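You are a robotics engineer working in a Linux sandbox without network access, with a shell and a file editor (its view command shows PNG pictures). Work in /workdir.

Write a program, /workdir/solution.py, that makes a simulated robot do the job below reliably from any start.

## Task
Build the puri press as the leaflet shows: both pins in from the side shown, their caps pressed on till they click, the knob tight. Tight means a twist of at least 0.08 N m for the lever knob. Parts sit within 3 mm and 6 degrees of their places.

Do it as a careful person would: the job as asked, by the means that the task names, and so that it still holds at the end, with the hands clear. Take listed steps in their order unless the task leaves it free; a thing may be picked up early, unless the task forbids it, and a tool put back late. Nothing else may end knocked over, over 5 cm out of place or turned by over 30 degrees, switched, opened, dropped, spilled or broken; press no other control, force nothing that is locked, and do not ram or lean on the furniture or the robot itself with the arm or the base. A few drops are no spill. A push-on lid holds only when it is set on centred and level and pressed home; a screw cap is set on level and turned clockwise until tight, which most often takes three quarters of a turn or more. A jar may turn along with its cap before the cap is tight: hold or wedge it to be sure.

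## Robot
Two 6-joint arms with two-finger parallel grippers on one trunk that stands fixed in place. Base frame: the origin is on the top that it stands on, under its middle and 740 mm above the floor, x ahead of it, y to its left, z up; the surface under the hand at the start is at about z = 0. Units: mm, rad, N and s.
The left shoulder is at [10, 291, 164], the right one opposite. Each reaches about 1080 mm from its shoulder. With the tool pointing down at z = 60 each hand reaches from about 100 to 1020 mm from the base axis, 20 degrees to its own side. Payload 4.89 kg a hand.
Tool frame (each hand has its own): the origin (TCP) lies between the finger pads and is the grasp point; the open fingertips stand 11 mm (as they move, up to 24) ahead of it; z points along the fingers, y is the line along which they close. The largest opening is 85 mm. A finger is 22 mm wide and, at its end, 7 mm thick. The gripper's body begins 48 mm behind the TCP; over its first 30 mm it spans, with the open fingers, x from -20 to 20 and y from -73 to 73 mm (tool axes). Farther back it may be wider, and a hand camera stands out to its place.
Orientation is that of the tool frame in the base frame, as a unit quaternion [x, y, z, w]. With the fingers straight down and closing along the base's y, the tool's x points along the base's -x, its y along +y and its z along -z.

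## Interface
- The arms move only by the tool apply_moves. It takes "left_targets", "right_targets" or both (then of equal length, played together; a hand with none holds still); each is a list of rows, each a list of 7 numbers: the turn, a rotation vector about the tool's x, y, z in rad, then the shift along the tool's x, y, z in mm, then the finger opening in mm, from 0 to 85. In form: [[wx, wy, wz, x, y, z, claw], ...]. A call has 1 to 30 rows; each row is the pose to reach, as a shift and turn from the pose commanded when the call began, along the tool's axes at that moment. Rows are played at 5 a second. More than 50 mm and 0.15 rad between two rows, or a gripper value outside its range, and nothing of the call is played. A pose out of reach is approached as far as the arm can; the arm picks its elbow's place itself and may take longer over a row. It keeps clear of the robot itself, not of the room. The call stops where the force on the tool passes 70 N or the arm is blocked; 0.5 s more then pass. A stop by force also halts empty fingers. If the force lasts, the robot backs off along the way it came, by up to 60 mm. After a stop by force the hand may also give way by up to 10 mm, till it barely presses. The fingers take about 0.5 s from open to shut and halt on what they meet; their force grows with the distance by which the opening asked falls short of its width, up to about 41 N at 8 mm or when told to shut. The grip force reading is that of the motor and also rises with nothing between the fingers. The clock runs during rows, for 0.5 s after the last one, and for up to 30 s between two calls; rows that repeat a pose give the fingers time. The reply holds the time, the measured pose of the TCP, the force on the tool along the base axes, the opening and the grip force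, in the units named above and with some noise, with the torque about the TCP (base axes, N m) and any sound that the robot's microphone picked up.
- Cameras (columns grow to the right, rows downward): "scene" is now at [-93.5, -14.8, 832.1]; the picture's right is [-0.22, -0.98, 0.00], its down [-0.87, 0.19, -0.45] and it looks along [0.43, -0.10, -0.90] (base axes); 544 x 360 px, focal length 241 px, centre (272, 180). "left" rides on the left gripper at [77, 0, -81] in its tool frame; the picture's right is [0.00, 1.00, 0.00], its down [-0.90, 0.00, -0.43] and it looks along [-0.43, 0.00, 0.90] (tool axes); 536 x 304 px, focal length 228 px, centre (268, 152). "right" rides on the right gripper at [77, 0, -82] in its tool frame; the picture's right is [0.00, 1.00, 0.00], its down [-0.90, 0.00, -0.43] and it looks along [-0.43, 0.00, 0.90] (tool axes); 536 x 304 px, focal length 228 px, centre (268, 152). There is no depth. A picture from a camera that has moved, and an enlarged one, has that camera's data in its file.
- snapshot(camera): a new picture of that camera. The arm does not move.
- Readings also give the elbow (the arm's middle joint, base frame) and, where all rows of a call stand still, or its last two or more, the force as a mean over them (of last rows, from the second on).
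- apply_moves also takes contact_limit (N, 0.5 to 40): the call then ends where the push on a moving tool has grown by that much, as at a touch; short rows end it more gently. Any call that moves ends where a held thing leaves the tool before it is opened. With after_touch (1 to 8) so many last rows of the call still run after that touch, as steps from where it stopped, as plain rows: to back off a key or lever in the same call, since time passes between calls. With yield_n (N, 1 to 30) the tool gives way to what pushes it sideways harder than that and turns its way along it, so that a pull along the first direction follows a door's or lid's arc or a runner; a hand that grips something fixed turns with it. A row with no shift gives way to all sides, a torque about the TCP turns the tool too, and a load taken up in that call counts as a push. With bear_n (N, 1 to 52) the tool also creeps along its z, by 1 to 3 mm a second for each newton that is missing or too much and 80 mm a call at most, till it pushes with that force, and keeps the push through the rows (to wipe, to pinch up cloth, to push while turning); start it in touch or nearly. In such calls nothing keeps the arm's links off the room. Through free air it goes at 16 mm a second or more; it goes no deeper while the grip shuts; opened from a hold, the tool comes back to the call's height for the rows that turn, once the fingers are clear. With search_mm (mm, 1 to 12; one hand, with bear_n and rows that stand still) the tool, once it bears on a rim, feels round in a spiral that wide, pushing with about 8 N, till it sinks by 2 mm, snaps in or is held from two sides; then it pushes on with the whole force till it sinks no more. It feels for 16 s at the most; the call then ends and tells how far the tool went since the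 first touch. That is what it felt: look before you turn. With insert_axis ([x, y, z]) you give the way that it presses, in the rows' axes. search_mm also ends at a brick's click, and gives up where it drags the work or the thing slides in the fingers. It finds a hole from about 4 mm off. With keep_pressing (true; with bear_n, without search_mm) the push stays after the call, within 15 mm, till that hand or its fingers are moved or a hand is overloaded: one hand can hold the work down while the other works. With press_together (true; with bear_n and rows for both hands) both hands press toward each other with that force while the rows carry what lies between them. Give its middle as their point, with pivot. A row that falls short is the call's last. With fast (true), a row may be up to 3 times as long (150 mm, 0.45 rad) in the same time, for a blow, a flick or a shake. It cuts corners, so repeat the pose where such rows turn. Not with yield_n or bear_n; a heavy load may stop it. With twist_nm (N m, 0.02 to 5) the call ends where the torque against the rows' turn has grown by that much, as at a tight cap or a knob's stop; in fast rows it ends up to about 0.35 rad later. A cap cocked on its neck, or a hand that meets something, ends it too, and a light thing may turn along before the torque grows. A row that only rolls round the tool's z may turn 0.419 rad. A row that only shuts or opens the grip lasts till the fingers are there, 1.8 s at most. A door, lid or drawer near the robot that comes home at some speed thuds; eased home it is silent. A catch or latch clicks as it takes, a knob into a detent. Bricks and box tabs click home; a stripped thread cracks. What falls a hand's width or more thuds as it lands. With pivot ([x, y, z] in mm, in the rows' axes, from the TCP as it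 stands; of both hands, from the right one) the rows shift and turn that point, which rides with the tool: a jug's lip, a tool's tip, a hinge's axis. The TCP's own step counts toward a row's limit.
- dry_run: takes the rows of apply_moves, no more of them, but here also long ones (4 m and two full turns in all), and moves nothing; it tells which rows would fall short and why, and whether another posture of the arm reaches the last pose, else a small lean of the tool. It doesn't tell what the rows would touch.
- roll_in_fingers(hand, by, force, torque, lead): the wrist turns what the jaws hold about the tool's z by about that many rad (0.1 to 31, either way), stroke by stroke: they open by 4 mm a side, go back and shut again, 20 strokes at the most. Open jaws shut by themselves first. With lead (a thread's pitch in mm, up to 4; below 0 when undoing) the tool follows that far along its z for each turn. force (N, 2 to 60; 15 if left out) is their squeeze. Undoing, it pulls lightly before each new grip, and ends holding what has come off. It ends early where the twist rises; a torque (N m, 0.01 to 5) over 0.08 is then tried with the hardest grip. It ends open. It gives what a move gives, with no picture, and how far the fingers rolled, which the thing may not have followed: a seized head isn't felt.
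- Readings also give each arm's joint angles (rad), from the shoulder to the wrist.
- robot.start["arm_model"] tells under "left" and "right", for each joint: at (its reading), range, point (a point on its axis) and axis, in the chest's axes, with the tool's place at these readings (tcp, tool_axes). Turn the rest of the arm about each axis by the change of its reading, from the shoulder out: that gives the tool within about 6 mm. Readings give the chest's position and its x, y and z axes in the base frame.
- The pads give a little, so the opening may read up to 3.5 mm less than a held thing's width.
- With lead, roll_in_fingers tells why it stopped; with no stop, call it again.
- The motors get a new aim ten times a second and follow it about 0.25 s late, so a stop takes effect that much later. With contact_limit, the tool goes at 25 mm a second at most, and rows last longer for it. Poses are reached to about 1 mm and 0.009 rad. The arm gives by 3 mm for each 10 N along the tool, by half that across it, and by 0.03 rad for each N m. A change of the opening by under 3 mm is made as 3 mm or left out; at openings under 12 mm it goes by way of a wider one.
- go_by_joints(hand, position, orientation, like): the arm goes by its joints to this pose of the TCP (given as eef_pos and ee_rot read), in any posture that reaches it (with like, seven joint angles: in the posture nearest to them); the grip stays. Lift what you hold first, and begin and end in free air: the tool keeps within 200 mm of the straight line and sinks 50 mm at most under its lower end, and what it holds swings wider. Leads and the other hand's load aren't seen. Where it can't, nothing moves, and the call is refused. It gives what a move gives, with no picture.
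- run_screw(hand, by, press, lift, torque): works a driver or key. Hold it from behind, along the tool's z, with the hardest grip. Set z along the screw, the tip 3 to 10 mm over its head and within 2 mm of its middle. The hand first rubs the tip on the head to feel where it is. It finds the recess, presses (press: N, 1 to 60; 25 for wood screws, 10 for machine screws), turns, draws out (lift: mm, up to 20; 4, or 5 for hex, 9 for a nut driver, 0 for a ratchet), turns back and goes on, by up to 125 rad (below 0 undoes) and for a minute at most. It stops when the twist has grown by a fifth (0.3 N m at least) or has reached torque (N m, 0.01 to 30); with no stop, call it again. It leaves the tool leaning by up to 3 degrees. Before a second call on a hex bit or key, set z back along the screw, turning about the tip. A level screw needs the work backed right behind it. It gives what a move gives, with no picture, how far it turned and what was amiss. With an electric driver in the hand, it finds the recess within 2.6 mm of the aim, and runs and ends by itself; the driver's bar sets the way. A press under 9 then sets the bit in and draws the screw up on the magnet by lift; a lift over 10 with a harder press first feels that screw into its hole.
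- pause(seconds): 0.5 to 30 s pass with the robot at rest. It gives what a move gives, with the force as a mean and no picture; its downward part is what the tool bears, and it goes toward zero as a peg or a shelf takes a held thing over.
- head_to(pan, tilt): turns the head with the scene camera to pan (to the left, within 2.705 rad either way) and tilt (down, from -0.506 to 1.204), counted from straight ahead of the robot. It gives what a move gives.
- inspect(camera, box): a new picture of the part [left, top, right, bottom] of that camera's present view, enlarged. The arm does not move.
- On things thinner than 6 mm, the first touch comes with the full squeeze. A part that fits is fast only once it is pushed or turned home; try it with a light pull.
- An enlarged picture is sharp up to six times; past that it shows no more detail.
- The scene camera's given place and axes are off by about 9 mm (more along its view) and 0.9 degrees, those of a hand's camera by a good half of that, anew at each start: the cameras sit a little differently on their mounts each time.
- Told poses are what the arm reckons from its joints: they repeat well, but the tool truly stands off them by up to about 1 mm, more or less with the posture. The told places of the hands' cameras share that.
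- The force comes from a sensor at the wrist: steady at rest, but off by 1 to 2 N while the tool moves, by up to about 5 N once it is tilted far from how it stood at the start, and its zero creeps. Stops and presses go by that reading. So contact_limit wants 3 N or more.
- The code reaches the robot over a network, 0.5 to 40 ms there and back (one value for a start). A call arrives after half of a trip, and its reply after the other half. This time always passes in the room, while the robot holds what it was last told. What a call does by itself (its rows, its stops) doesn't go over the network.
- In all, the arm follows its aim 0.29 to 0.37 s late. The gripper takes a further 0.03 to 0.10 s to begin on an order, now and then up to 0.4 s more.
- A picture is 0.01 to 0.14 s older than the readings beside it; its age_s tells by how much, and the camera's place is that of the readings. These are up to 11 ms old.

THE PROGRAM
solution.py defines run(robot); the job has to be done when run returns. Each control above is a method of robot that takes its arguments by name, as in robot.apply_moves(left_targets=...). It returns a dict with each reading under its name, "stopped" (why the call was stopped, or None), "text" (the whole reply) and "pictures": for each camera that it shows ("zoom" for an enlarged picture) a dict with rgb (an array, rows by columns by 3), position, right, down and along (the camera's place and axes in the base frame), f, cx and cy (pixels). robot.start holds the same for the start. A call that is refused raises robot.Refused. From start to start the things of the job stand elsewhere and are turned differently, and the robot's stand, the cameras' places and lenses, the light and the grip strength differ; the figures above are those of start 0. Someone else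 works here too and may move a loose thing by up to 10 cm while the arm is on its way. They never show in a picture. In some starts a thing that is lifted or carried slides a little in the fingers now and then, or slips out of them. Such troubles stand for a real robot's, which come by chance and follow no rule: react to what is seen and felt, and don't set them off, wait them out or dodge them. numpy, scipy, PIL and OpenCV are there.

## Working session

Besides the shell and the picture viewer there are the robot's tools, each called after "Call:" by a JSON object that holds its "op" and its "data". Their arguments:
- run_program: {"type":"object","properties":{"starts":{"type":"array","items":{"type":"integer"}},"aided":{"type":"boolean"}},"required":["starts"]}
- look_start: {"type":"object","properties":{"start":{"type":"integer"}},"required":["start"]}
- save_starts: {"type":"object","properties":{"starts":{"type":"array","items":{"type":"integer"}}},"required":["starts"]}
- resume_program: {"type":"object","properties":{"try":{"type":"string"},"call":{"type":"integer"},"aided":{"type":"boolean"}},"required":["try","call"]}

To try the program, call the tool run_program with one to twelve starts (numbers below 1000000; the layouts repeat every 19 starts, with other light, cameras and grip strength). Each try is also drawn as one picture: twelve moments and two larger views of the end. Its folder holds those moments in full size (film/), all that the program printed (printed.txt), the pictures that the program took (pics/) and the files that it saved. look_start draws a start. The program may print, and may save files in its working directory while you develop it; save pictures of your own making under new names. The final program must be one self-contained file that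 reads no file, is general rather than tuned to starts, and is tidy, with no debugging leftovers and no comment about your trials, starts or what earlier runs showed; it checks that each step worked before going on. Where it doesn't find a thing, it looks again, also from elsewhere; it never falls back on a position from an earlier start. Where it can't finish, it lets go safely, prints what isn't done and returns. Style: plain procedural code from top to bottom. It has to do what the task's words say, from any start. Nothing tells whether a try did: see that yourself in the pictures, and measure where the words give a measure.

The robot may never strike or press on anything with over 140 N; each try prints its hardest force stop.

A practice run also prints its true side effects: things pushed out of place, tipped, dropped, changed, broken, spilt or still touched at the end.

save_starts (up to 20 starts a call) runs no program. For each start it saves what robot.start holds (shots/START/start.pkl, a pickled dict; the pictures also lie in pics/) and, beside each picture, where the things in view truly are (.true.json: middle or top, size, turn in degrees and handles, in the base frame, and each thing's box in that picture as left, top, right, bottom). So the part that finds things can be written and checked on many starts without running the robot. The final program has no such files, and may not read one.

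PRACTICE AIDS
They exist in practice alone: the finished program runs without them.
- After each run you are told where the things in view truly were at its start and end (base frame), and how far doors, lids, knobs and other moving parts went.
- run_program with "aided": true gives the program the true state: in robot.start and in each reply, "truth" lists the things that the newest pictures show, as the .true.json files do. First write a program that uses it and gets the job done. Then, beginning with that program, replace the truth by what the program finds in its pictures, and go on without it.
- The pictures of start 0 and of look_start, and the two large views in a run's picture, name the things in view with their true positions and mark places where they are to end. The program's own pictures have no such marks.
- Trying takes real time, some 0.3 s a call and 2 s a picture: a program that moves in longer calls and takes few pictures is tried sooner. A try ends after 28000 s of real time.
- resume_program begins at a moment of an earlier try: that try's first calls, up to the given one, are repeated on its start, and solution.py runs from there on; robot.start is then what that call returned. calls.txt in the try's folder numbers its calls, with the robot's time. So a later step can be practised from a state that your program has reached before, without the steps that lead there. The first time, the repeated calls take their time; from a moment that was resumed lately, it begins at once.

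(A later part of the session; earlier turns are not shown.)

```bash
cd /workdir; cat > dev/lg.sh <<'E'
#!/bin/bash
# lg.sh run pattern-to-drop
grep -v -e '<lookout' -e 'the force on the tool' /workdir/runs/$1/log.txt | sed -e 's/  */ /g' -e 's/\[ /[/g' | cut -c1-${2:-200}
E
chmod +x dev/lg.sh; dev/lg.sh 014_start30; dev/lg.sh 014_start40 | head -42; echo; dev/lg.sh 014_start27 | sed -n 12,75p
```

```text
 8.1 10 calibrate 0
 9.3 17 !! calibrate the leaflet isn't to be seen
 9.3 17 end
 7.9 10 calibrate 0
 47.5 75 <calibrate [231.5 50.5 31.9] z[-0. 0. 1.] yaw0.1 L[3.7 1.02 0.58 1.03 0.21 0.04] R[-0.36 -10.98 -3.56 -0.01 -0.49 -0.01] sh [0.73 0.74 0.66 0.66 0.73 0.65 0.59]
 47.5 75 overview ()
 66.3 186 <take_stock d000
 leaflet [414.5 134.1 0.7] z[0. -0. 1.] yaw0.3 0.57
 base [231.5 50.5 31.9] z[-0. 0. 1.] yaw0.1 0.61
 plate [255.3 246.7 16.4] z[0.01 -0.01 1. ] yaw0.4 0.56
 far pin [135.6 192.9 26.2] z[-0.02 1. -0.01] yaw-88.8 0.63
 far cap [208.6 -182.8 30.7] z[-1. -0. -0.09] yaw-0.2 0.64
 lever [198.6 -144.1 18.2] z[-0. 0.02 1. ] yaw2.8 0.54
 near pin [135.4 239.1 26.2] z[-0.01 -1. -0. ] yaw88.3 0.42
 near cap [148.8 -184.1 26.2] z[0.03 -0.04 1. ] yaw-10.5 0.59
 knob [347.4 -212.2 29.5] z[-0.04 0.03 1. ] yaw-9.3 0.71
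 66.3 186 build PLATE
 104.7 223 <identify plate True [254.6 245.7 18.8] z[0. 0. 1.] yaw0.0 sh [0.66 0.47] d001
 104.7 225 <plan_pick left [270. 246. 44.] z[-0. -0. -1.] x[1. 0. -0.] rest None dry 32
 112.3 235 <identify plate True [254.4 245.6 19.1] z[0. 0. 1.] yaw0.1 sh [0.72 0.53 0.6 ] d002
 117.6 241 <feel left short -0.2 F[0.5 0.4 0.6]
 121.0 248 <pick_up opening 17.9 grip 34.5
 121.0 248 line_up plate
 128.4 266 <measure plate rel [0.43 0.9 51.08] rot [-0.01 -0. 0.01] base [231.08 50.36 11.81] 0.05 sh [0.59 0.7 0.7 0.71] off 0.28 inhand [-0.56 -0.52 -0.37] -0.001 d003
 130.3 271 <measure plate rel [0.17 -0.27 25.58] rot [0. 0.01 -0. ] base [231.23 50.21 12.25] 0.02 sh [0.49 0.65 0.74 0.73] off 0.54 inhand [-0.57 -0.35 -0.59] -0.001 d004
 134.5 277 <settle left [0.06 0.46 0.29] 0.006
 139.3 285 <feel left short 2.7 F[0.1 0.5 -1.7]
 139.3 285 <lower left height -0.3 F[0.1 0.5 -1.7]
 142.4 290 check plate
 142.4 293 <measure plate rel [0.47 -0.01 -0.17] rot [0. -0. 0.] base [230.96 50.25 11.75] 0.05 sh [0.67 0.65 0.79 0.69] off 0.32 d005
 142.4 293 build FAR PIN
 161.2 335 <identify far pin True [136. 193.2 26.4] z[-0. 1. -0.01] yaw-89.7 sh [0.72 0.7 ] d006
 168.8 346 !! plan_pick no hand can get at the far pin
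 177.5 358 <identify far pin True [136. 193.2 26.1] z[-0. 1. -0.01] yaw-89.8 sh [0.75 0.75] d007
 185.2 369 !! plan_pick no hand can get at the far pin
 193.8 381 <identify far pin True [136.2 193.2 26.3] z[-0. 1. -0.01] yaw-89.7 sh [0.69 0.66] d008
 201.4 392 !! plan_pick no hand can get at the far pin
 210.1 406 <identify far pin True [136.1 193.3 26.3] z[-0. 1. -0.01] yaw-89.7 sh [0.72 0.63] d009
 217.7 416 !! plan_pick no hand can get at the far pin
 226.3 429 <identify far pin True [136.1 193.2 26.2] z[-0. 1. -0.01] yaw-89.7 sh [0.63 0.58] d010
 233.9 439 !! plan_pick no hand can get at the far pin
 242.6 452 <identify far pin True [136. 192.9 26.1] z[-0. 1. -0.01] yaw-89.7 sh [0.69 0.72] d011
 250.3 462 !! plan_pick no hand can get at the far pin
 250.3 462 !! build the far pin can't be put on
 250.3 462 end

 near cap [309.5 -233.7 30.7] z[-1. 0.04 -0.09] yaw-3.1 0.61
 knob [538.9 -270.4 13.8] z[0.05 -0.01 -1. ] yaw4.7 0.79
 65.0 181 build PLATE
 103.4 215 <identify plate True [378.6 186.2 19.1] z[-0. 0. 1.] yaw106.6 sh [0.71 0.71] d001
 103.4 217 <plan_pick left [374. 201. 44.] z[0. -0. -1.] x[-0.29 0.96 -0. ] rest None dry 33
 108.2 223 <identify plate True [378.7 186.1 19.3] z[-0. 0.01 1. ] yaw106.6 sh [0.69 0.76 0.68] d002
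 113.4 229 <feel left short 0.2 F[0.2 -0.6 0.2]
 116.7 235 <pick_up opening 17.9 grip 27.0
 116.7 235 line_up plate
 118.4 240 !! take_note the plate slipped out of the fingers
 118.4 240 !! line_up the plate slipped out of the fingers
 131.5 260 <identify plate True [380.3 185.2 17.5] z[-0.01 -0. 1. ] yaw105.3 sh [0.69 0.71] d003
 131.5 263 <plan_pick left [376. 200. 42.] z[0.01 0. -1. ] x[-0.26 0.96 0. ] rest None dry 42
 137.9 270 <identify plate True [380.2 185. 18.4] z[-0.01 0.01 1. ] yaw105.2 sh [0.69 0.81 0.58] d004
 143.0 275 <feel left short 0.2 F[-0.4 -0.3 -0.3]
 146.3 281 <pick_up opening 17.9 grip 26.5
 146.3 281 line_up plate
 153.8 298 <measure plate rel [1.73 -0.56 51.49] rot [-0. -0. -0.] base [332.57 -0.64 11.64] 0.00 sh [0.61 0.68 0.75 0.71] off 0.66 inhand [1.77 0.33 -0.5 ] 0.003 d005
 156.3 304 <measure plate rel [-0.53 -0.53 25.72] rot [-0. -0. -0.] base [332.37 -1.17 12.51] -0.06 sh [0.58 0.63 0.76 0.77] off 0.16 inhand [1.47 0.75 -0.29] 0.010 d006
 160.3 311 <settle left [-0.6 -0.25 -0.05] 0.011
 165.2 320 <feel left short 2.6 F[0.3 -0.3 -4. ]
 165.2 320 <lower left height -0.5 F[0.3 -0.3 -4. ]
 168.3 323 check plate
 168.3 327 <measure plate rel [-0.44 -0.72 -0.24] rot [0.01 -0.01 -0.01] base [332.47 -1.11 12.42] -0.11 sh [0.7 0.59 0.82 0.67] off 0.15 d007
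 168.3 327 build FAR PIN
 184.8 366 <identify far pin True [237. 142.1 27.1] z[0. 1. -0.] yaw-90.4 sh [0.71 0.77] d008
 184.8 367 <plan_pick left [237. 170. 46.] z[-0. -0. -1.] x[0. 1. -0.] rest None dry 87
 189.9 372 <identify far pin True [237.3 142.1 26.8] z[0. 1. -0.01] yaw-90.4 sh [0.68 0.81 0.69] d009
 194.8 378 <feel left short -0.3 F[0. -1.1 0.3]
 198.3 384 <pick_up opening 15.7 grip 27.0
 198.3 384 line_up far pin
 205.4 401 <measure far pin rel [0.49 -51.78 3.93] rot [0.02 0. 1. ] base [332.42 -1.07 12.12] 0.07 sh [0.62 0.59 0.82 0.74] off 0.21 inhand [0.4 0.67 -0.44] 0.004 d010
 208.4 409 <measure far pin rel [-0.26 0.94 59.35] rot [-0. 0.02 1. ] base [332.64 -1.52 12.8 ] 0.17 sh [0.48 0.62 0.84 0.79] off 0.60 inhand [0.13 0.73 -0.04] -0.013 d011
 212.4 415 <settle left [-0.62 -0.46 0.46] 0.008
 219.2 428 <feel left short 0.8 F[0.2 -0.6 0.6]
 222.3 432 check far pin
 222.3 435 <measure far pin rel [-0.03 1.03 5.53] rot [-0.01 0.02 1. ] base [332.75 -1.41 12.89] 0.05 sh [0.73 0.65 0.73 0.78] off 0.60 d012
 222.3 435 build FAR CAP
 237.5 458 <identify far cap True [535.7 -269.3 30.3] z[0.17 0.11 0.98] yaw108.6 sh [0.25 0.29] d013
 245.4 468 !! plan_pick no hand can get at the far cap
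 254.3 485 <identify far cap True [536.2 -268. 30.1] z[0.07 -0.23 0.97] yaw10.7 sh [0.28 0.32] d014
 262.1 495 !! plan_pick no hand can get at the far cap
 271.0 512 <identify far cap True [536.2 -269.3 29.7] z[0.17 0.12 0.98] yaw120.1 sh [0.27 0.34] d015
 278.7 521 !! plan_pick no hand can get at the far cap
 287.6 537 <identify far cap True [536.2 -268.2 29.7] z[0.11 -0.19 0.98] yaw16.2 sh [0.3 0.25] d016
 295.4 546 !! plan_pick no hand can get at the far cap
 304.2 562 <identify far cap True [536.1 -268. 30.4] z[0.04 -0.24 0.97] yaw4.1 sh [0.28 0.31] d017
 312.0 571 !! plan_pick no hand can get at the far cap
 320.8 588 <identify far cap True [536.2 -267.9 30.5] z[0.05 -0.24 0.97] yaw3.5 sh [0.27 0.31] d018
 328.6 598 !! plan_pick no hand can get at the far cap
 328.6 598 !! build the far cap can't be put on
 328.6 598 end
```

```bash
cd /workdir; dev/lg.sh 014_start35 | sed -n 3,135p
```

```text
 48.7 77 overview ()
 67.0 177 <take_stock d000
 leaflet [503.7 -17.7 0.7] z[0. 0. 1.] yaw1.4 0.36
 base [332.3 -50.5 32.4] z[-0. -0. 1.] yaw-0.1 0.63
 plate [356.5 145. 18. ] z[0.01 -0.01 1. ] yaw0.2 0.65
 far pin [236.9 196.2 26.1] z[0.01 1. 0.01] yaw89.6 0.63
 far cap [309.8 -283.5 28.2] z[0.04 1. 0.01] yaw87.8 0.74
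 lever [314.1 -198.1 27.7] z[-0.01 -0.01 1. ] yaw179.2 0.69
 near pin [237.5 92. 26.4] z[-0. 1. 0.] yaw90.5 0.64
 near cap [250.1 -283.4 28.2] z[0.01 1. 0.01] yaw90.2 0.65
 knob [467.8 -315.3 31.3] z[-0.03 0.03 1. ] yaw-178.4 0.84
 67.0 177 build PLATE
 105.5 216 <identify plate True [355.6 144. 19.6] z[-0. -0. 1.] yaw-0.0 sh [0.74 0.73] d001
 105.5 217 <plan_pick left [371. 144. 44.] z[0. 0. -1.] x[1. -0. 0.] rest None dry 34
 113.0 226 <identify plate True [355.4 143.9 19.8] z[0. -0. 1.] yaw0.0 sh [0.76 0.74 0.7 ] d002
 118.3 231 <feel left short -0.1 F[0.7 0.1 0.2]
 121.7 239 <pick_up opening 18.0 grip 36.6
 121.7 239 line_up plate
 129.1 256 <measure plate rel [-0.4 -0. 49.73] rot [-0. 0. 0.] base [332.41 -50.91 12.28] -0.14 sh [0.55 0.65 0.55 0.68] off 0.57 inhand [-0.83 0.09 -0.32] -0.007 d003
 131.7 263 <measure plate rel [-0.08 -0.61 26.37] rot [-0. 0. -0.01] base [332.61 -50.78 13.02] -0.10 sh [0.55 0.6 0.72 0.74] off 0.35 inhand [-0.41 0.57 -1.1 ] -0.006 d004
 135.9 270 <settle left [0.09 0.1 -0.17] 0.009
 140.7 278 <feel left short 2.8 F[-0.2 -0.4 -4.5]
 140.7 278 <lower left height -0.2 F[-0.2 -0.4 -4.5]
 147.3 286 check plate
 147.3 289 <measure plate rel [-0.45 -0.43 -0.47] rot [0. -0. 0.] base [332.54 -50.79 12.84] -0.03 sh [0.66 0.62 0.78 0.76] off 0.50 d005
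 147.3 289 build FAR PIN
 167.2 332 <identify far pin True [236.6 196.3 27.5] z[0. 1. -0.01] yaw-90.2 sh [0.61 0.65] d006
 167.2 334 <plan_pick left [237. 224. 46.] z[-0. -0.01 -1. ] x[0. 1. -0.01] rest None dry 81
 172.4 341 <identify far pin True [237. 196.2 27.4] z[-0. 1. -0.01] yaw-90.3 sh [0.51 0.71 0.52] d007
 177.4 346 <feel left short 0.1 F[0.1 0.1 -0.4]
 180.8 352 <pick_up opening 15.5 grip 36.6
 180.8 352 line_up far pin
 188.1 369 <measure far pin rel [1.85 -49.14 4.3 ] rot [0.01 0.01 1. ] base [332.22 -50.99 12.71] 0.03 sh [0.62 0.56 0.74 0.72] off 0.34 inhand [-0.76 0.3 0.14] -0.004 d008
 191.2 375 <measure far pin rel [0.12 0.02 59.39] rot [0. -0.01 1. ] base [332.5 -50.94 13.43] 0.06 sh [0.38 0.59 0.79 0.81] off 0.23 inhand [-0.78 0.72 -0.06] 0.006 d009
 195.3 381 <settle left [-0.16 -0.37 -0.42] 0.004
 202.1 394 <feel left short 0.0 F[-0.3 1.3 -0.9]
 205.2 400 check far pin
 205.2 402 <measure far pin rel [0.05 0.99 5.13] rot [0.01 0.01 1. ] base [332.76 -51.09 13.24] 0.09 sh [0.75 0.69 0.71 0.73] off 0.27 d010
 205.2 402 build FAR CAP
 221.1 425 <identify far cap True [309.8 -283.2 28.5] z[-0. -1. -0.02] yaw89.3 sh [0.7 0.71] d011
 221.1 426 <plan_pick right [310. -288. 47.] z[0. 0.02 -1. ] x[-0. -1. -0.02] rest None dry 98
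 226.2 434 <identify far cap True [309.8 -283.1 28.7] z[-0. -1. -0.02] yaw89.5 sh [0.69 0.73 0.71] d012
 233.7 441 <feel right short 0.2 F[-0.6 0.4 0. ]
 237.1 446 <pick_up opening 17.6 grip 37.7
 237.1 446 line_up far cap
 245.9 467 <measure far cap rel [0.38 50.42 0.08] rot [0. 0.01 1. ] base [332.72 -49.53 12.52] -0.15 sh [0.67 0.63 0.53 0.75] off 0.69 inhand [-0.88 -0.68 -0.19] 0.013 d013
 248.9 475 <measure far cap rel [0.01 0.45 16.41] rot [-0. -0. 1.] base [332.79 -49.48 12.84] -0.08 sh [0.62 0.56 0.59 0.74] off 0.58 inhand [-0.64 -0.62 0.07] 0.008 d014
 253.4 483 <settle right [0. -0.78 0.29] 0.006
 262.2 504 <feel left short 5.4 F[2.4 -1.2 -2.3]
 262.2 504 <brace left [427. 9. 55.] z[-0. -0.52 -0.85] x[0. 0.85 -0.52] dry 106
 265.9 513 <feel right short 1.5 F[-0.3 -0.9 -0.6]
 271.4 528 <take_note None ['heard: snap'] FL[0.3 15.6 -1.3] FR[-1.5 -18.4 1.7]
 272.5 531 <squeeze True FL[0.5 8.7 -1.9] FR[-0.9 -9.4 -0.1]
 281.4 547 check far cap
 281.4 550 <measure far cap rel [0.27 0.31 1.47] rot [-0.03 -0.04 1. ] base [332.97 -50.19 13.07] -0.55 sh [0.62 0.66 0.89 0.68] off 0.49 d015
 281.4 550 build LEVER
 300.5 574 <identify lever True [314. -197.3 28.6] z[-0.01 -0.01 1. ] yaw179.1 sh [0.7 0.72] d016
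 300.5 576 <plan_pick right [337. -198. 48.] z[0.01 0.01 -1. ] x[1. -0.02 0.01] rest None dry 115
 308.1 585 <identify lever True [314. -197.2 28.7] z[-0.01 -0.01 1. ] yaw179.1 sh [0.7 0.7 0.68] d017
 313.4 590 <feel right short 0.3 F[-0.7 -0.3 -0.2]
 316.8 597 <pick_up opening 15.8 grip 36.6
 316.8 597 line_up lever
 327.9 621 <measure lever rel [0.59 -1.16 50.13] rot [-0. 0.01 0.01] base [332.79 -50.48 12.85] -0.67 sh [0.72 0.56 0.81 0.7 ] off 0.32 inhand [-0.6 -0.66 -0.63] 0.002 d018
 330.5 627 <measure lever rel [-0.27 0.5 26. ] rot [-0. -0. -0.] base [332.87 -50.39 13.02] -0.55 sh [0.72 0.54 0.82 0.51] off 0.21 inhand [-0.71 -0.73 -0.61] 0.002 d019
 334.2 633 <settle right [-0.02 0.59 0.32] 0.002
 338.8 640 <feel right short 3.2 F[-0.6 -0.5 -2. ]
 338.8 640 <lower right height 0.2 F[-0.6 -0.5 -2. ]
 342.0 644 check lever
 342.0 647 <measure lever rel [-0.68 -0.24 -0.1 ] rot [-0.01 -0. -0. ] base [332.82 -50.56 12.68] -0.61 sh [0.72 0.64 0.77 0.71] off 0.33 d020
 342.0 647 build NEAR PIN
 358.2 669 <identify near pin True [237.7 91.6 27. ] z[0.01 1. -0.01] yaw-90.8 sh [0.54 0.7 ] d021
 358.2 670 <plan_pick left [238. 120. 46.] z[-0. -0.01 -1. ] x[0.01 1. -0.01] rest None dry 127
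 363.4 676 <identify near pin True [237.9 91.6 27. ] z[0.01 1. -0.01] yaw-90.8 sh [0.49 0.73 0.7 ] d022
 368.5 681 <feel left short 0.3 F[-0.6 -0.4 0.1]
 371.9 687 <pick_up opening 15.1 grip 36.8
 371.9 687 line_up near pin
 379.6 703 <measure near pin rel [-0.03 -48.5 6.33] rot [-0. -0.01 1. ] base [332.63 -51.47 13.04] -0.77 sh [0.57 0.63 0.81 0.72] off 0.44 inhand [0.21 0.26 0.3 ] 0.005 d023
 382.6 710 <measure near pin rel [0.84 0.11 58.88] rot [0. 0. 1.] base [332.72 -51.28 13.44] -0.67 sh [0.5 0.62 0.81 0.84] off 0.42 inhand [-0.01 0.35 0.29] 0.004 d024
 384.6 712 <settle left [-0.05 -0.13 -0.31] 0.002
 391.4 723 <feel left short -0.2 F[-0.8 0.4 -0.4]
 394.6 728 check near pin
 394.6 730 <measure near pin rel [-0.13 0.84 5.13] rot [0.01 0.01 1. ] base [332.64 -51.01 13.62] -0.68 sh [0.77 0.67 0.8 0.75] off 0.39 d025
 394.6 730 build NEAR CAP
 410.0 752 <identify near cap True [249.8 -282.9 28.4] z[-0. 1. 0.] yaw89.8 sh [0.56 0.38] d026
 410.0 754 <plan_pick right [250. -278. 47.] z[-0. 0. -1.] x[-0. 1. 0.] rest None dry 140
 419.5 766 <identify near cap True [249.7 -283.1 28.4] z[-0. 1. 0.] yaw90.3 sh [0.58 0.36 0.7 ] d027
 427.3 773 <feel right short 0.3 F[-0.8 -0.3 0.1]
 430.7 778 <pick_up opening 17.6 grip 37.1
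 430.7 778 line_up near cap
 443.0 803 <measure near cap rel [-0.07 50.91 1.65] rot [-0. 0.02 1. ] base [332.84 -50.13 12.87] -0.58 sh [0.71 0.6 0.5 0.73] off 0.60 inhand [0.74 -0.33 -0.77] 0.028 d028
 445.9 810 <measure near cap rel [0.65 -0.5 16.04] rot [-0. 0.03 1. ] base [332.8 -50.15 13.24] -0.59 sh [0.7 0.49 0.43 0.68] off 0.29 inhand [0.97 -0.25 -0.09] 0.048 d029
 450.4 817 <settle right [0.31 0.23 -0.17] 0.007
 459.0 835 <feel left short 5.8 F[2.4 -1.2 -2.4]
 459.0 835 <brace left [240. 10. 79.] z[-0.01 -0.52 -0.85] x[0.01 0.85 -0.52] dry 148
 460.9 841 <feel right short 11.5 F[-0.5 -1.1 -0.2]
 463.7 848 line_up near cap
 476.5 877 <measure near cap rel [0.36 50.44 0.39] rot [-0. 0.03 1. ] base [333.27 -50.79 12.72] -0.70 sh [0.54 0.6 0.32 0.75] off 0.64 inhand [0.47 -0.54 0.43] 0.032 d030
 479.4 884 <measure near cap rel [-0.73 0.48 16.57] rot [0. 0.01 1. ] base [333.21 -50.26 12.87] -0.61 sh [0.55 0.51 0.42 0.71] off 0.58 inhand [0.93 -0.55 -0.01] 0.040 d031
 483.8 892 <settle right [0.52 0.57 -0.26] 0.006
 492.3 910 <feel left short 5.8 F[1.5 -1.1 -1.4]
 492.3 910 <brace left [240. 10. 78.] z[-0. -0.52 -0.85] x[0. 0.85 -0.52] dry 156
 494.1 916 <feel right short 10.9 F[-0.6 -0.9 -0.7]
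 496.9 922 line_up near cap
 508.4 950 <measure near cap rel [0.4 51.09 0.85] rot [-0.01 0.03 1. ] base [332.68 -50.43 12.58] -0.61 sh [0.68 0.56 0.48 0.73] off 0.71 inhand [0.92 -0.03 -0.35] 0.029 d032
 511.4 958 <measure near cap rel [0.29 -0.47 16.28] rot [-0.01 0.02 1. ] base [332.5 -50.11 12.77] -0.48 sh [0.67 0.52 0.45 0.69] off 0.47 inhand [1.13 -0.24 -0.22] 0.046 d033
 515.8 965 <settle right [-0.67 0.95 0.83] 0.008
 525.3 985 <feel left short 6.0 F[2.5 -0.7 -1.8]
 525.3 985 <brace left [239. 10. 78.] z[-0.01 -0.52 -0.86] x[0.01 0.86 -0.52] dry 164
 527.1 992 <feel right short 11.3 F[-0.5 -1.1 -0.2]
 529.9 1000 line_up near cap
 542.0 1028 <measure near cap rel [-0.18 49.61 1. ] rot [-0. 0.03 1. ] base [332.9 -50.67 13.06] -0.60 sh [0.58 0.6 0.52 0.71] off 0.26 inhand [1.12 -0.34 -0.69] 0.032 d034
 544.9 1036 <measure near cap rel [0.09 -0.05 16.07] rot [0.01 0.02 1. ] base [332.96 -50.17 13. ] -0.60 sh [0.57 0.52 0.49 0.7 ] off 0.38 inhand [1. -0.36 -0.09] 0.052 d035
 549.3 1043 <settle right [0.18 -0.37 -0.56] 0.010
 557.6 1061 <feel left short 6.0 F[2.8 -0.8 -1.9]
 557.6 1061 <brace left [240. 10. 79.] z[-0. -0.52 -0.85] x[0.01 0.85 -0.52] dry 172
 559.5 1066 <feel right short 11.2 F[-0.5 -1.1 -0.2]
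 562.3 1074 line_up near cap
 574.0 1104 <measure near cap rel [0.2 51.01 0.38] rot [-0.01 0.02 1. ] base [332.99 -50.44 12.63] -0.62 sh [0.66 0.64 0.49 0.74] off 0.79 inhand [0.69 -0.43 -0.34] 0.026 d036
 576.9 1111 <measure near cap rel [0.72 -0.18 16.34] rot [-0.01 0.02 1. ] base [332.76 -50.19 13.3 ] -0.53 sh [0.66 0.5 0.4 0.67] off 0.35 inhand [0.71 -0.18 -0.6 ] 0.036 d037
 581.3 1119 <settle right [-0.28 -0.06 0.12] 0.002
 590.0 1139 <feel left short 5.6 F[1.9 -1.2 -1.7]
 590.0 1139 <brace left [240. 9. 80.] z[0. -0.52 -0.86] x[0.01 0.86 -0.52] dry 180
 592.1 1144 <feel right short 11.0 F[-0.5 -1.2 -0.7]
 594.9 1151 line_up near cap
 607.6 1180 <measure near cap rel [0.47 51.57 0.21] rot [-0. 0.03 1. ] base [333.14 -50.76 12.43] -0.55 sh [0.55 0.59 0.42 0.75] off 0.65 inhand [0.68 -0.67 -0.24] 0.032 d038
 610.5 1188 <measure near cap rel [-0.2 -0.3 16.36] rot [0.01 0.01 1. ] base [333.12 -50.63 12.9 ] -0.48 sh [0.55 0.55 0.44 0.67] off 0.53 inhand [1.21 -0.34 -0.2 ] 0.039 d039
 614.9 1195 <settle right [-0.52 0.53 0.73] 0.006
 623.5 1214 <feel left short 6.0 F[2.1 -1.4 -2.4]
 623.5 1214 <brace left [240. 10. 79.] z[-0. -0.53 -0.85] x[0.01 0.85 -0.53] dry 188
 625.4 1218 <feel right short 11.6 F[-0.9 -1.3 -0.5]
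 628.2 1225 !! build the near cap can't be put on
 635.8 1243 end
```

```bash
cd /workdir; ls; ls runs; wc -l src/*.py; cat build.sh; cat src/a_geo.py
```

```text
build.sh
dev
pics
runs
shots
solution.py
src
start0
002_start0
003_start0
004_start13
005_start0
005_start109
005_start1241
005_start131
005_start153
005_start175
005_start197
005_start21
005_start219
005_start43
005_start65
005_start87
006_start12
007_start12
008_start12
009_start12
010_start31
011_start100
011_start122
011_start25
011_start40
011_start60
011_start80
012_start40
013_start31
014_start27
014_start30
014_start35
014_start40
  261 src/a_geo.py
  256 src/b_fit.py
  172 src/c_move.py
  168 src/d_find.py
  423 src/e_job.py
   94 src/z_dev.py
 1374 total
#!/bin/bash
cd /workdir
if [ "$1" = final ]; then cat src/[a-e]_*.py > solution.py; else cat src/[a-e]_*.py src/z_dev.py > solution.py; fi
python -c "import solution" && python -m pyflakes solution.py 2>/dev/null; rm -rf __pycache__; wc -l solution.py
"""Builds the puri press: plate, far pin and cap, lever, near pin and cap, knob.

Every part is found by fitting its outline to the pictures of the hand cameras. One hand
carries a part while the other hand's camera watches it being lined up with the base.
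Lengths are in mm, angles in rad; a pose is a 4 x 4 matrix in the robot's base frame.
"""
from functools import lru_cache

import cv2
import numpy as np
from numpy.linalg import inv, norm
from scipy.spatial.transform import Rotation

EX, EY, EZ = np.eye(3)
DOWN = np.diag([-1.0, 1.0, -1.0])       # tool pointing down, its camera toward the robot
SIDE = {"left": 1, "right": -1}
OTHER = {"left": "right", "right": "left"}
BOARD = 12.0                            # height of the board's top
PLATE_TOP = 36.0                        # and of the plate's top on the base
WORK_PLACE = (230, 420)                 # how far from the base parts are searched for
LUG = 21.4                              # from the middle of a hinge to a lug's outer face

link = {}       # the robot and its latest reading
lens = {}       # camera: its picture size, focal length and told place
mount = {}      # camera: how far it truly sits off its told place
claw = {}       # hand: the opening asked for
held = {}       # name: the hand that carries it, its grip, and its pose in the tool frame
where = {}      # name: pose of each thing that has been found
built = []      # names of the parts that are on the base


# ---------------------------------------------------------------- poses

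def unit(v):
    return np.asarray(v, float) / (norm(v, axis=-1, keepdims=True) + 1e-12)


def turn(w):
    return Rotation.from_rotvec(w).as_matrix()


def rotvec(R):
    return Rotation.from_matrix(R).as_rotvec()


def frame(p=(0, 0, 0), R=np.eye(3)):
    T = np.eye(4)
    T[:3, :3], T[:3, 3] = R, p
    return T


def at(T, points):
    return np.asarray(points, float) @ T[:3, :3].T + T[:3, 3]


def moved(T, shift):
    return frame(shift) @ T


def swing(a, b):
    """The smallest turn that takes direction a to direction b."""
    axis = np.cross(a, b)
    return (unit(axis) if norm(axis) > 1e-9 else EX) * np.arctan2(norm(axis), a @ b)


# ---------------------------------------------------------------- shapes
# A shape is a list of rods, boxes and drawn rings with rounded edges. Each lists points on
# its edges as (point, tangent, normal of one face, normal of the other face).

def circle(z, radius, count):
    angle = (np.arange(count) + 0.5) * 2 * np.pi / count
    out = np.stack([np.cos(angle), np.sin(angle), 0 * angle], 1)
    return z * EZ + radius * out, np.cross(EZ, out), out


def solid(T, soft, edges, **size):
    edges = np.array(edges) @ T[:3, :3].T
    edges[:, 0] += T[:3, 3]
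    return dict(size, T=T, back=inv(T), soft=soft, edges=edges)


def rod(a, b, radius, radius_b=None, soft=0.5):
    a, b = np.array(a, float), np.array(b, float)
    half = norm(b - a) / 2 - soft
    ra, rb = radius - soft, (radius_b or radius) - soft
    taper, edges = (rb - ra) / (2 * half), []
    for end, r in ((-1, ra), (1, rb)):
        points, tangents, out = circle(end * half, r, int(24 + 1.2 * r))
        edges += list(np.stack([points, tangents, 0 * out + end * EZ, unit(out - taper * EZ)], 1))
    T = frame((a + b) / 2, turn(swing(EZ, unit(b - a))))
    return solid(T, soft, edges, half=half, radius=(ra + rb) / 2, taper=taper)


def box(low, high, soft=0.6, T=np.eye(4)):
    low, high = np.minimum(low, high) + soft, np.maximum(low, high) - soft
    half, edges = (high - low) / 2, []
    for i in range(3):
        along, one, two = np.roll(np.eye(3), -i, 0)
        count = int(min(3 + half[i] / 3, 30))
        for t in (np.arange(count) + 0.5) * 2 / count - 1:
            edges += [[half * (t * along + p * one + q * two), along, p * one, q * two]
                      for p in (-1, 1) for q in (-1, 1)]
    return solid(T @ frame((low + high) / 2), soft, edges, corner=half)


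def ring(centre, normal, radius, seam=False):
    points, tangents, out = circle(0, radius, 32)
    face = out if seam else 0 * out + EZ
    edges = np.stack([points, tangents, face, face], 1)
    return solid(frame(centre, turn(swing(EZ, normal))), 0, edges)


def eye(x, z, half_width):
    return [rod([x, -half_width, z], [x, half_width, z], 10),
            ring([x, half_width, z], EY, 5.5), ring([x, -half_width, z], -EY, 5.5)]


def lugs(x, z):
    return [part for s in (-1, 1) for part in (
        rod([x, s * 12.6, z], [x, s * LUG, z], 11), box([x - 10.5, s * 12.6, 18], [x + 10.5, s * LUG, z - 5.8]),
        ring([x, s * LUG, z], s * EY, 5.5), ring([x, s * 12.6, z], -s * EY, 5.5))]


# Each part goes onto the base along its own -z.
SHAPES = {
    "base": [rod([0, 0, 10.3], [0, 0, 20], 75), *lugs(93.2, 31), *lugs(-93.2, 54.2),
             box([71, -LUG, 10.3], [104, LUG, 19.6]), box([-71, -LUG, 10.3], [-104, LUG, 19.6])],
    "plate": [rod([0, 0, 0], [0, 0, 5], 75), box([-58, -8.7, 1], [61.6, 8.7, 25.7]),
              box([58.9, -11.4, 5], [89, 11.4, 17.8]), *eye(93.2, 11, 11.6)],
    "lever": [box([4, -8, -7.6], [205, 8, 7.6]), rod([205.4, 0, -7.9], [205.4, 0, 7.9], 11.9),
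              rod([205.4, 0, 0], [205.4, 0, 19.9], 3.9, soft=0.9), *eye(0, 0, 11.6)],
    "pin": [rod([0, 0, 0], [0, 0, 16], 8, soft=1), rod([0, 0, 2], [0, 0, -51.6], 3.9, soft=0),
            rod([0, 0, -51.6], [0, 0, -54.3], 3.9, 2.2, soft=0)],
    "cap": [rod([0, 0, 0], [0, 0, 16], 8.9, soft=1), ring([0, 0, 0], -EZ, 4.6), ring([0, 0, 10.2], EZ, 8.9, seam=True)],
    "knob": [rod([0, 0, 0], [0, 0, 16], 10), rod([0, 0, 15.3], [0, 0, 32], 16, soft=4.5),
             ring([0, 0, 0], -EZ, 4.4)],
    "leaflet": [box([0, -210, 0], [3, 210, 303], T=frame(R=turn(0.506 * EY)))],
}
MIDDLE = {"base": (0, 0, 20), "plate": (0, 0, 8), "lever": (103, 0, 0), "pin": (0, 0, -15),
          "cap": (0, 0, 8), "knob": (0, 0, 19), "leaflet": (0, 0, 0)}
SPREAD = {"base": 112, "plate": 105, "lever": 116, "pin": 40, "cap": 13, "knob": 22, "leaflet": 230}
ROUND = ("pin", "cap", "knob")
# The ways a thing can lie: its turn, and the height of its middle over what it lies on.
RESTS = {
    "base": [(0 * EX, 20)], "plate": [(0 * EX, 8)], "leaflet": [(0 * EX, -BOARD)],
    "lever": [(0 * EX, 13), (1.571 * EX, 12), (-1.571 * EX, 12), (3.142 * EX, 14)],
    "pin": [(1.571 * EY, 10)],
    "cap": [(1.571 * EY, 13), (0 * EX, 8), (3.142 * EX, 8)],
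    "knob": [(0 * EX, 19), (3.142 * EX, 13), (1.571 * EY, 16), (1.28 * EY, 15)],
}
# The colour of a thing, as weights of log red, green and blue that set it off from wood.
GREY, GOLD, RED, WHITE = (-1, 0, 1), (0, 0.7, -0.7), (0.7, -0.7, 0), (-0.2, 0.2, 0.4)
TINT = {"base": GREY, "plate": GREY, "lever": GREY, "pin": GOLD, "cap": RED, "knob": RED, "leaflet": WHITE}


def kind(name):
    return name.split()[-1]


def middle(name, pose=None):
    return at(where[name] if pose is None else pose, MIDDLE[kind(name)])


def fingertip(opening):
    """How far the fingertips stand ahead of the TCP."""
    return 24 - 13 * ((opening - 10) / 75) ** 2


@lru_cache(maxsize=None)
def gripper(opening):
    """The hand with its camera and wrist, in the tool frame."""
    tip, y, knuckle = fingertip(opening), opening / 2, 56 + opening / 9
    parts = [box([-20, -38, -80], [20, 38, -49]), box([-32, -42, -100], [32, 42, -76]),
             rod([0, 0, -90], [0, 0, -280], 44), box([40, -24, -120], [94, 24, -84]),
             box([-75, -24, -150], [0, 24, -105])]
    for s in (-1, 1):
        hinge, root = np.array([0, s * (y + 6), tip - 40]), np.array([0, s * 14, -60])
        bar = frame(hinge, turn(swing(-EZ, unit(root - hinge))))
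        parts += [box([-11, s * y, tip - 38], [11, s * (y + 7), tip]),
                  box([-8, s * (y + 5), tip - 45], [8, s * (y + 15), tip - 5]),
                  box([-19, -s * 4, 4], [19, s * 14, -norm(root - hinge)], T=bar),
                  rod([0, s * (y + 16), tip - 42], [0, s * (y + 28), tip - 58], 9),
                  rod([0, s * (y + 28), tip - 58], [0, s * knuckle, -70], 9)]
    return parts


def dots(shape):
    return np.concatenate([part["edges"][:, 0] for part in shape])


def gap(shape, points):
    """Distance of each point from the shape."""
    least = np.full(len(points), 1e3)
    for part in shape:
        p = at(part["back"], points)
        if "corner" in part:
            q = abs(p) - part["corner"]
        elif "radius" in part:
            q = np.c_[abs(p[:, 2]) - part["half"], norm(p[:, :2], axis=1) - part["radius"]]
        else:
            continue
        least = np.minimum(least, norm(np.maximum(q, 0), axis=1) + np.minimum(q.max(1), 0) - part["soft"])
    return least


def apart(one, pose, other, other_pose):
    """The least distance between two shapes."""
    T = inv(pose) @ other_pose
    return min(gap(one, at(T, dots(other))).min(), gap(other, at(inv(T), dots(one))).min())


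def covered(shape, points, viewpoint):
    """Which of the points the shape hides from the viewpoint."""
    hit = np.zeros(len(points), bool)
    for part in shape:
        p, grow = at(part["back"], points), 0.7 * part["soft"] - 0.3
        d = at(part["back"], viewpoint) - p + 1e-9
        if "corner" in part:
            mid, reach = -p / d, (part["corner"] + grow) / abs(d)
        elif "radius" in part:
            flat = (d[:, :2] ** 2).sum(1)
            t = -(p[:, :2] * d[:, :2]).sum(1) / flat
            radius = part["radius"] - abs(part["taper"]) * part["half"] + grow
            inside = radius ** 2 - ((p + t[:, None] * d)[:, :2] ** 2).sum(1)
            mid = np.c_[t, -p[:, 2] / d[:, 2]]
            reach = np.c_[np.sqrt(np.maximum(inside, 0) / flat), (part["half"] + grow) / abs(d[:, 2])]
        else:
            continue
        hit |= np.maximum((mid - reach).max(1), 0) < np.minimum((mid + reach).min(1), 0.9)
    return hit


def outline(shape, viewpoint):
    """The edges that show from the viewpoint: points, tangents, outward normals, and
    whether each is on the silhouette."""
    found = []
    for part in shape:
        points, tangents, one, two = part["edges"].transpose(1, 0, 2)
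        sight = unit(viewpoint - points)
        face_one, face_two = (one * sight).sum(1), (two * sight).sum(1)
        out = unit(np.cross(tangents, sight))
        out *= np.where(((one + two) * out).sum(1) < 0, -1, 1)[:, None]
        rim = face_one * face_two < 0
        keep = rim | ((face_one > 0) & (part["soft"] < 1.1))
        points = points + part["soft"] * np.where(rim[:, None], out, unit(one + two))
        found.append([x[keep] for x in (points, tangents, out, rim)])
        if "radius" in part:
            p, R = at(part["back"], viewpoint), part["T"][:3, :3]
            cos = (part["radius"] + part["soft"] + part["taper"] * p[2]) / (norm(p[:2]) + 1e-9)
            count, toward = int(3 + part["half"] * 0.7), unit(p * [1, 1, 0])
            z = ((np.arange(count) + 0.5) * 2 / count - 1)[:, None] * part["half"]
            for s in (-1, 1) if abs(cos) < 0.98 else ():
                side = cos * toward + s * np.sqrt(1 - cos ** 2) * np.cross(EZ, toward)
                out, along = unit(side - part["taper"] * EZ), EZ + part["taper"] * side
                points = at(part["T"], part["radius"] * side + z * along + part["soft"] * out)
                found.append([points, 0 * z + R @ unit(along), 0 * z + R @ out, np.ones(count, bool)])
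    found = [np.concatenate(x) for x in zip(*found)]
    shows = ~covered(shape, found[0], viewpoint)
    return [x[shows] for x in found]
```

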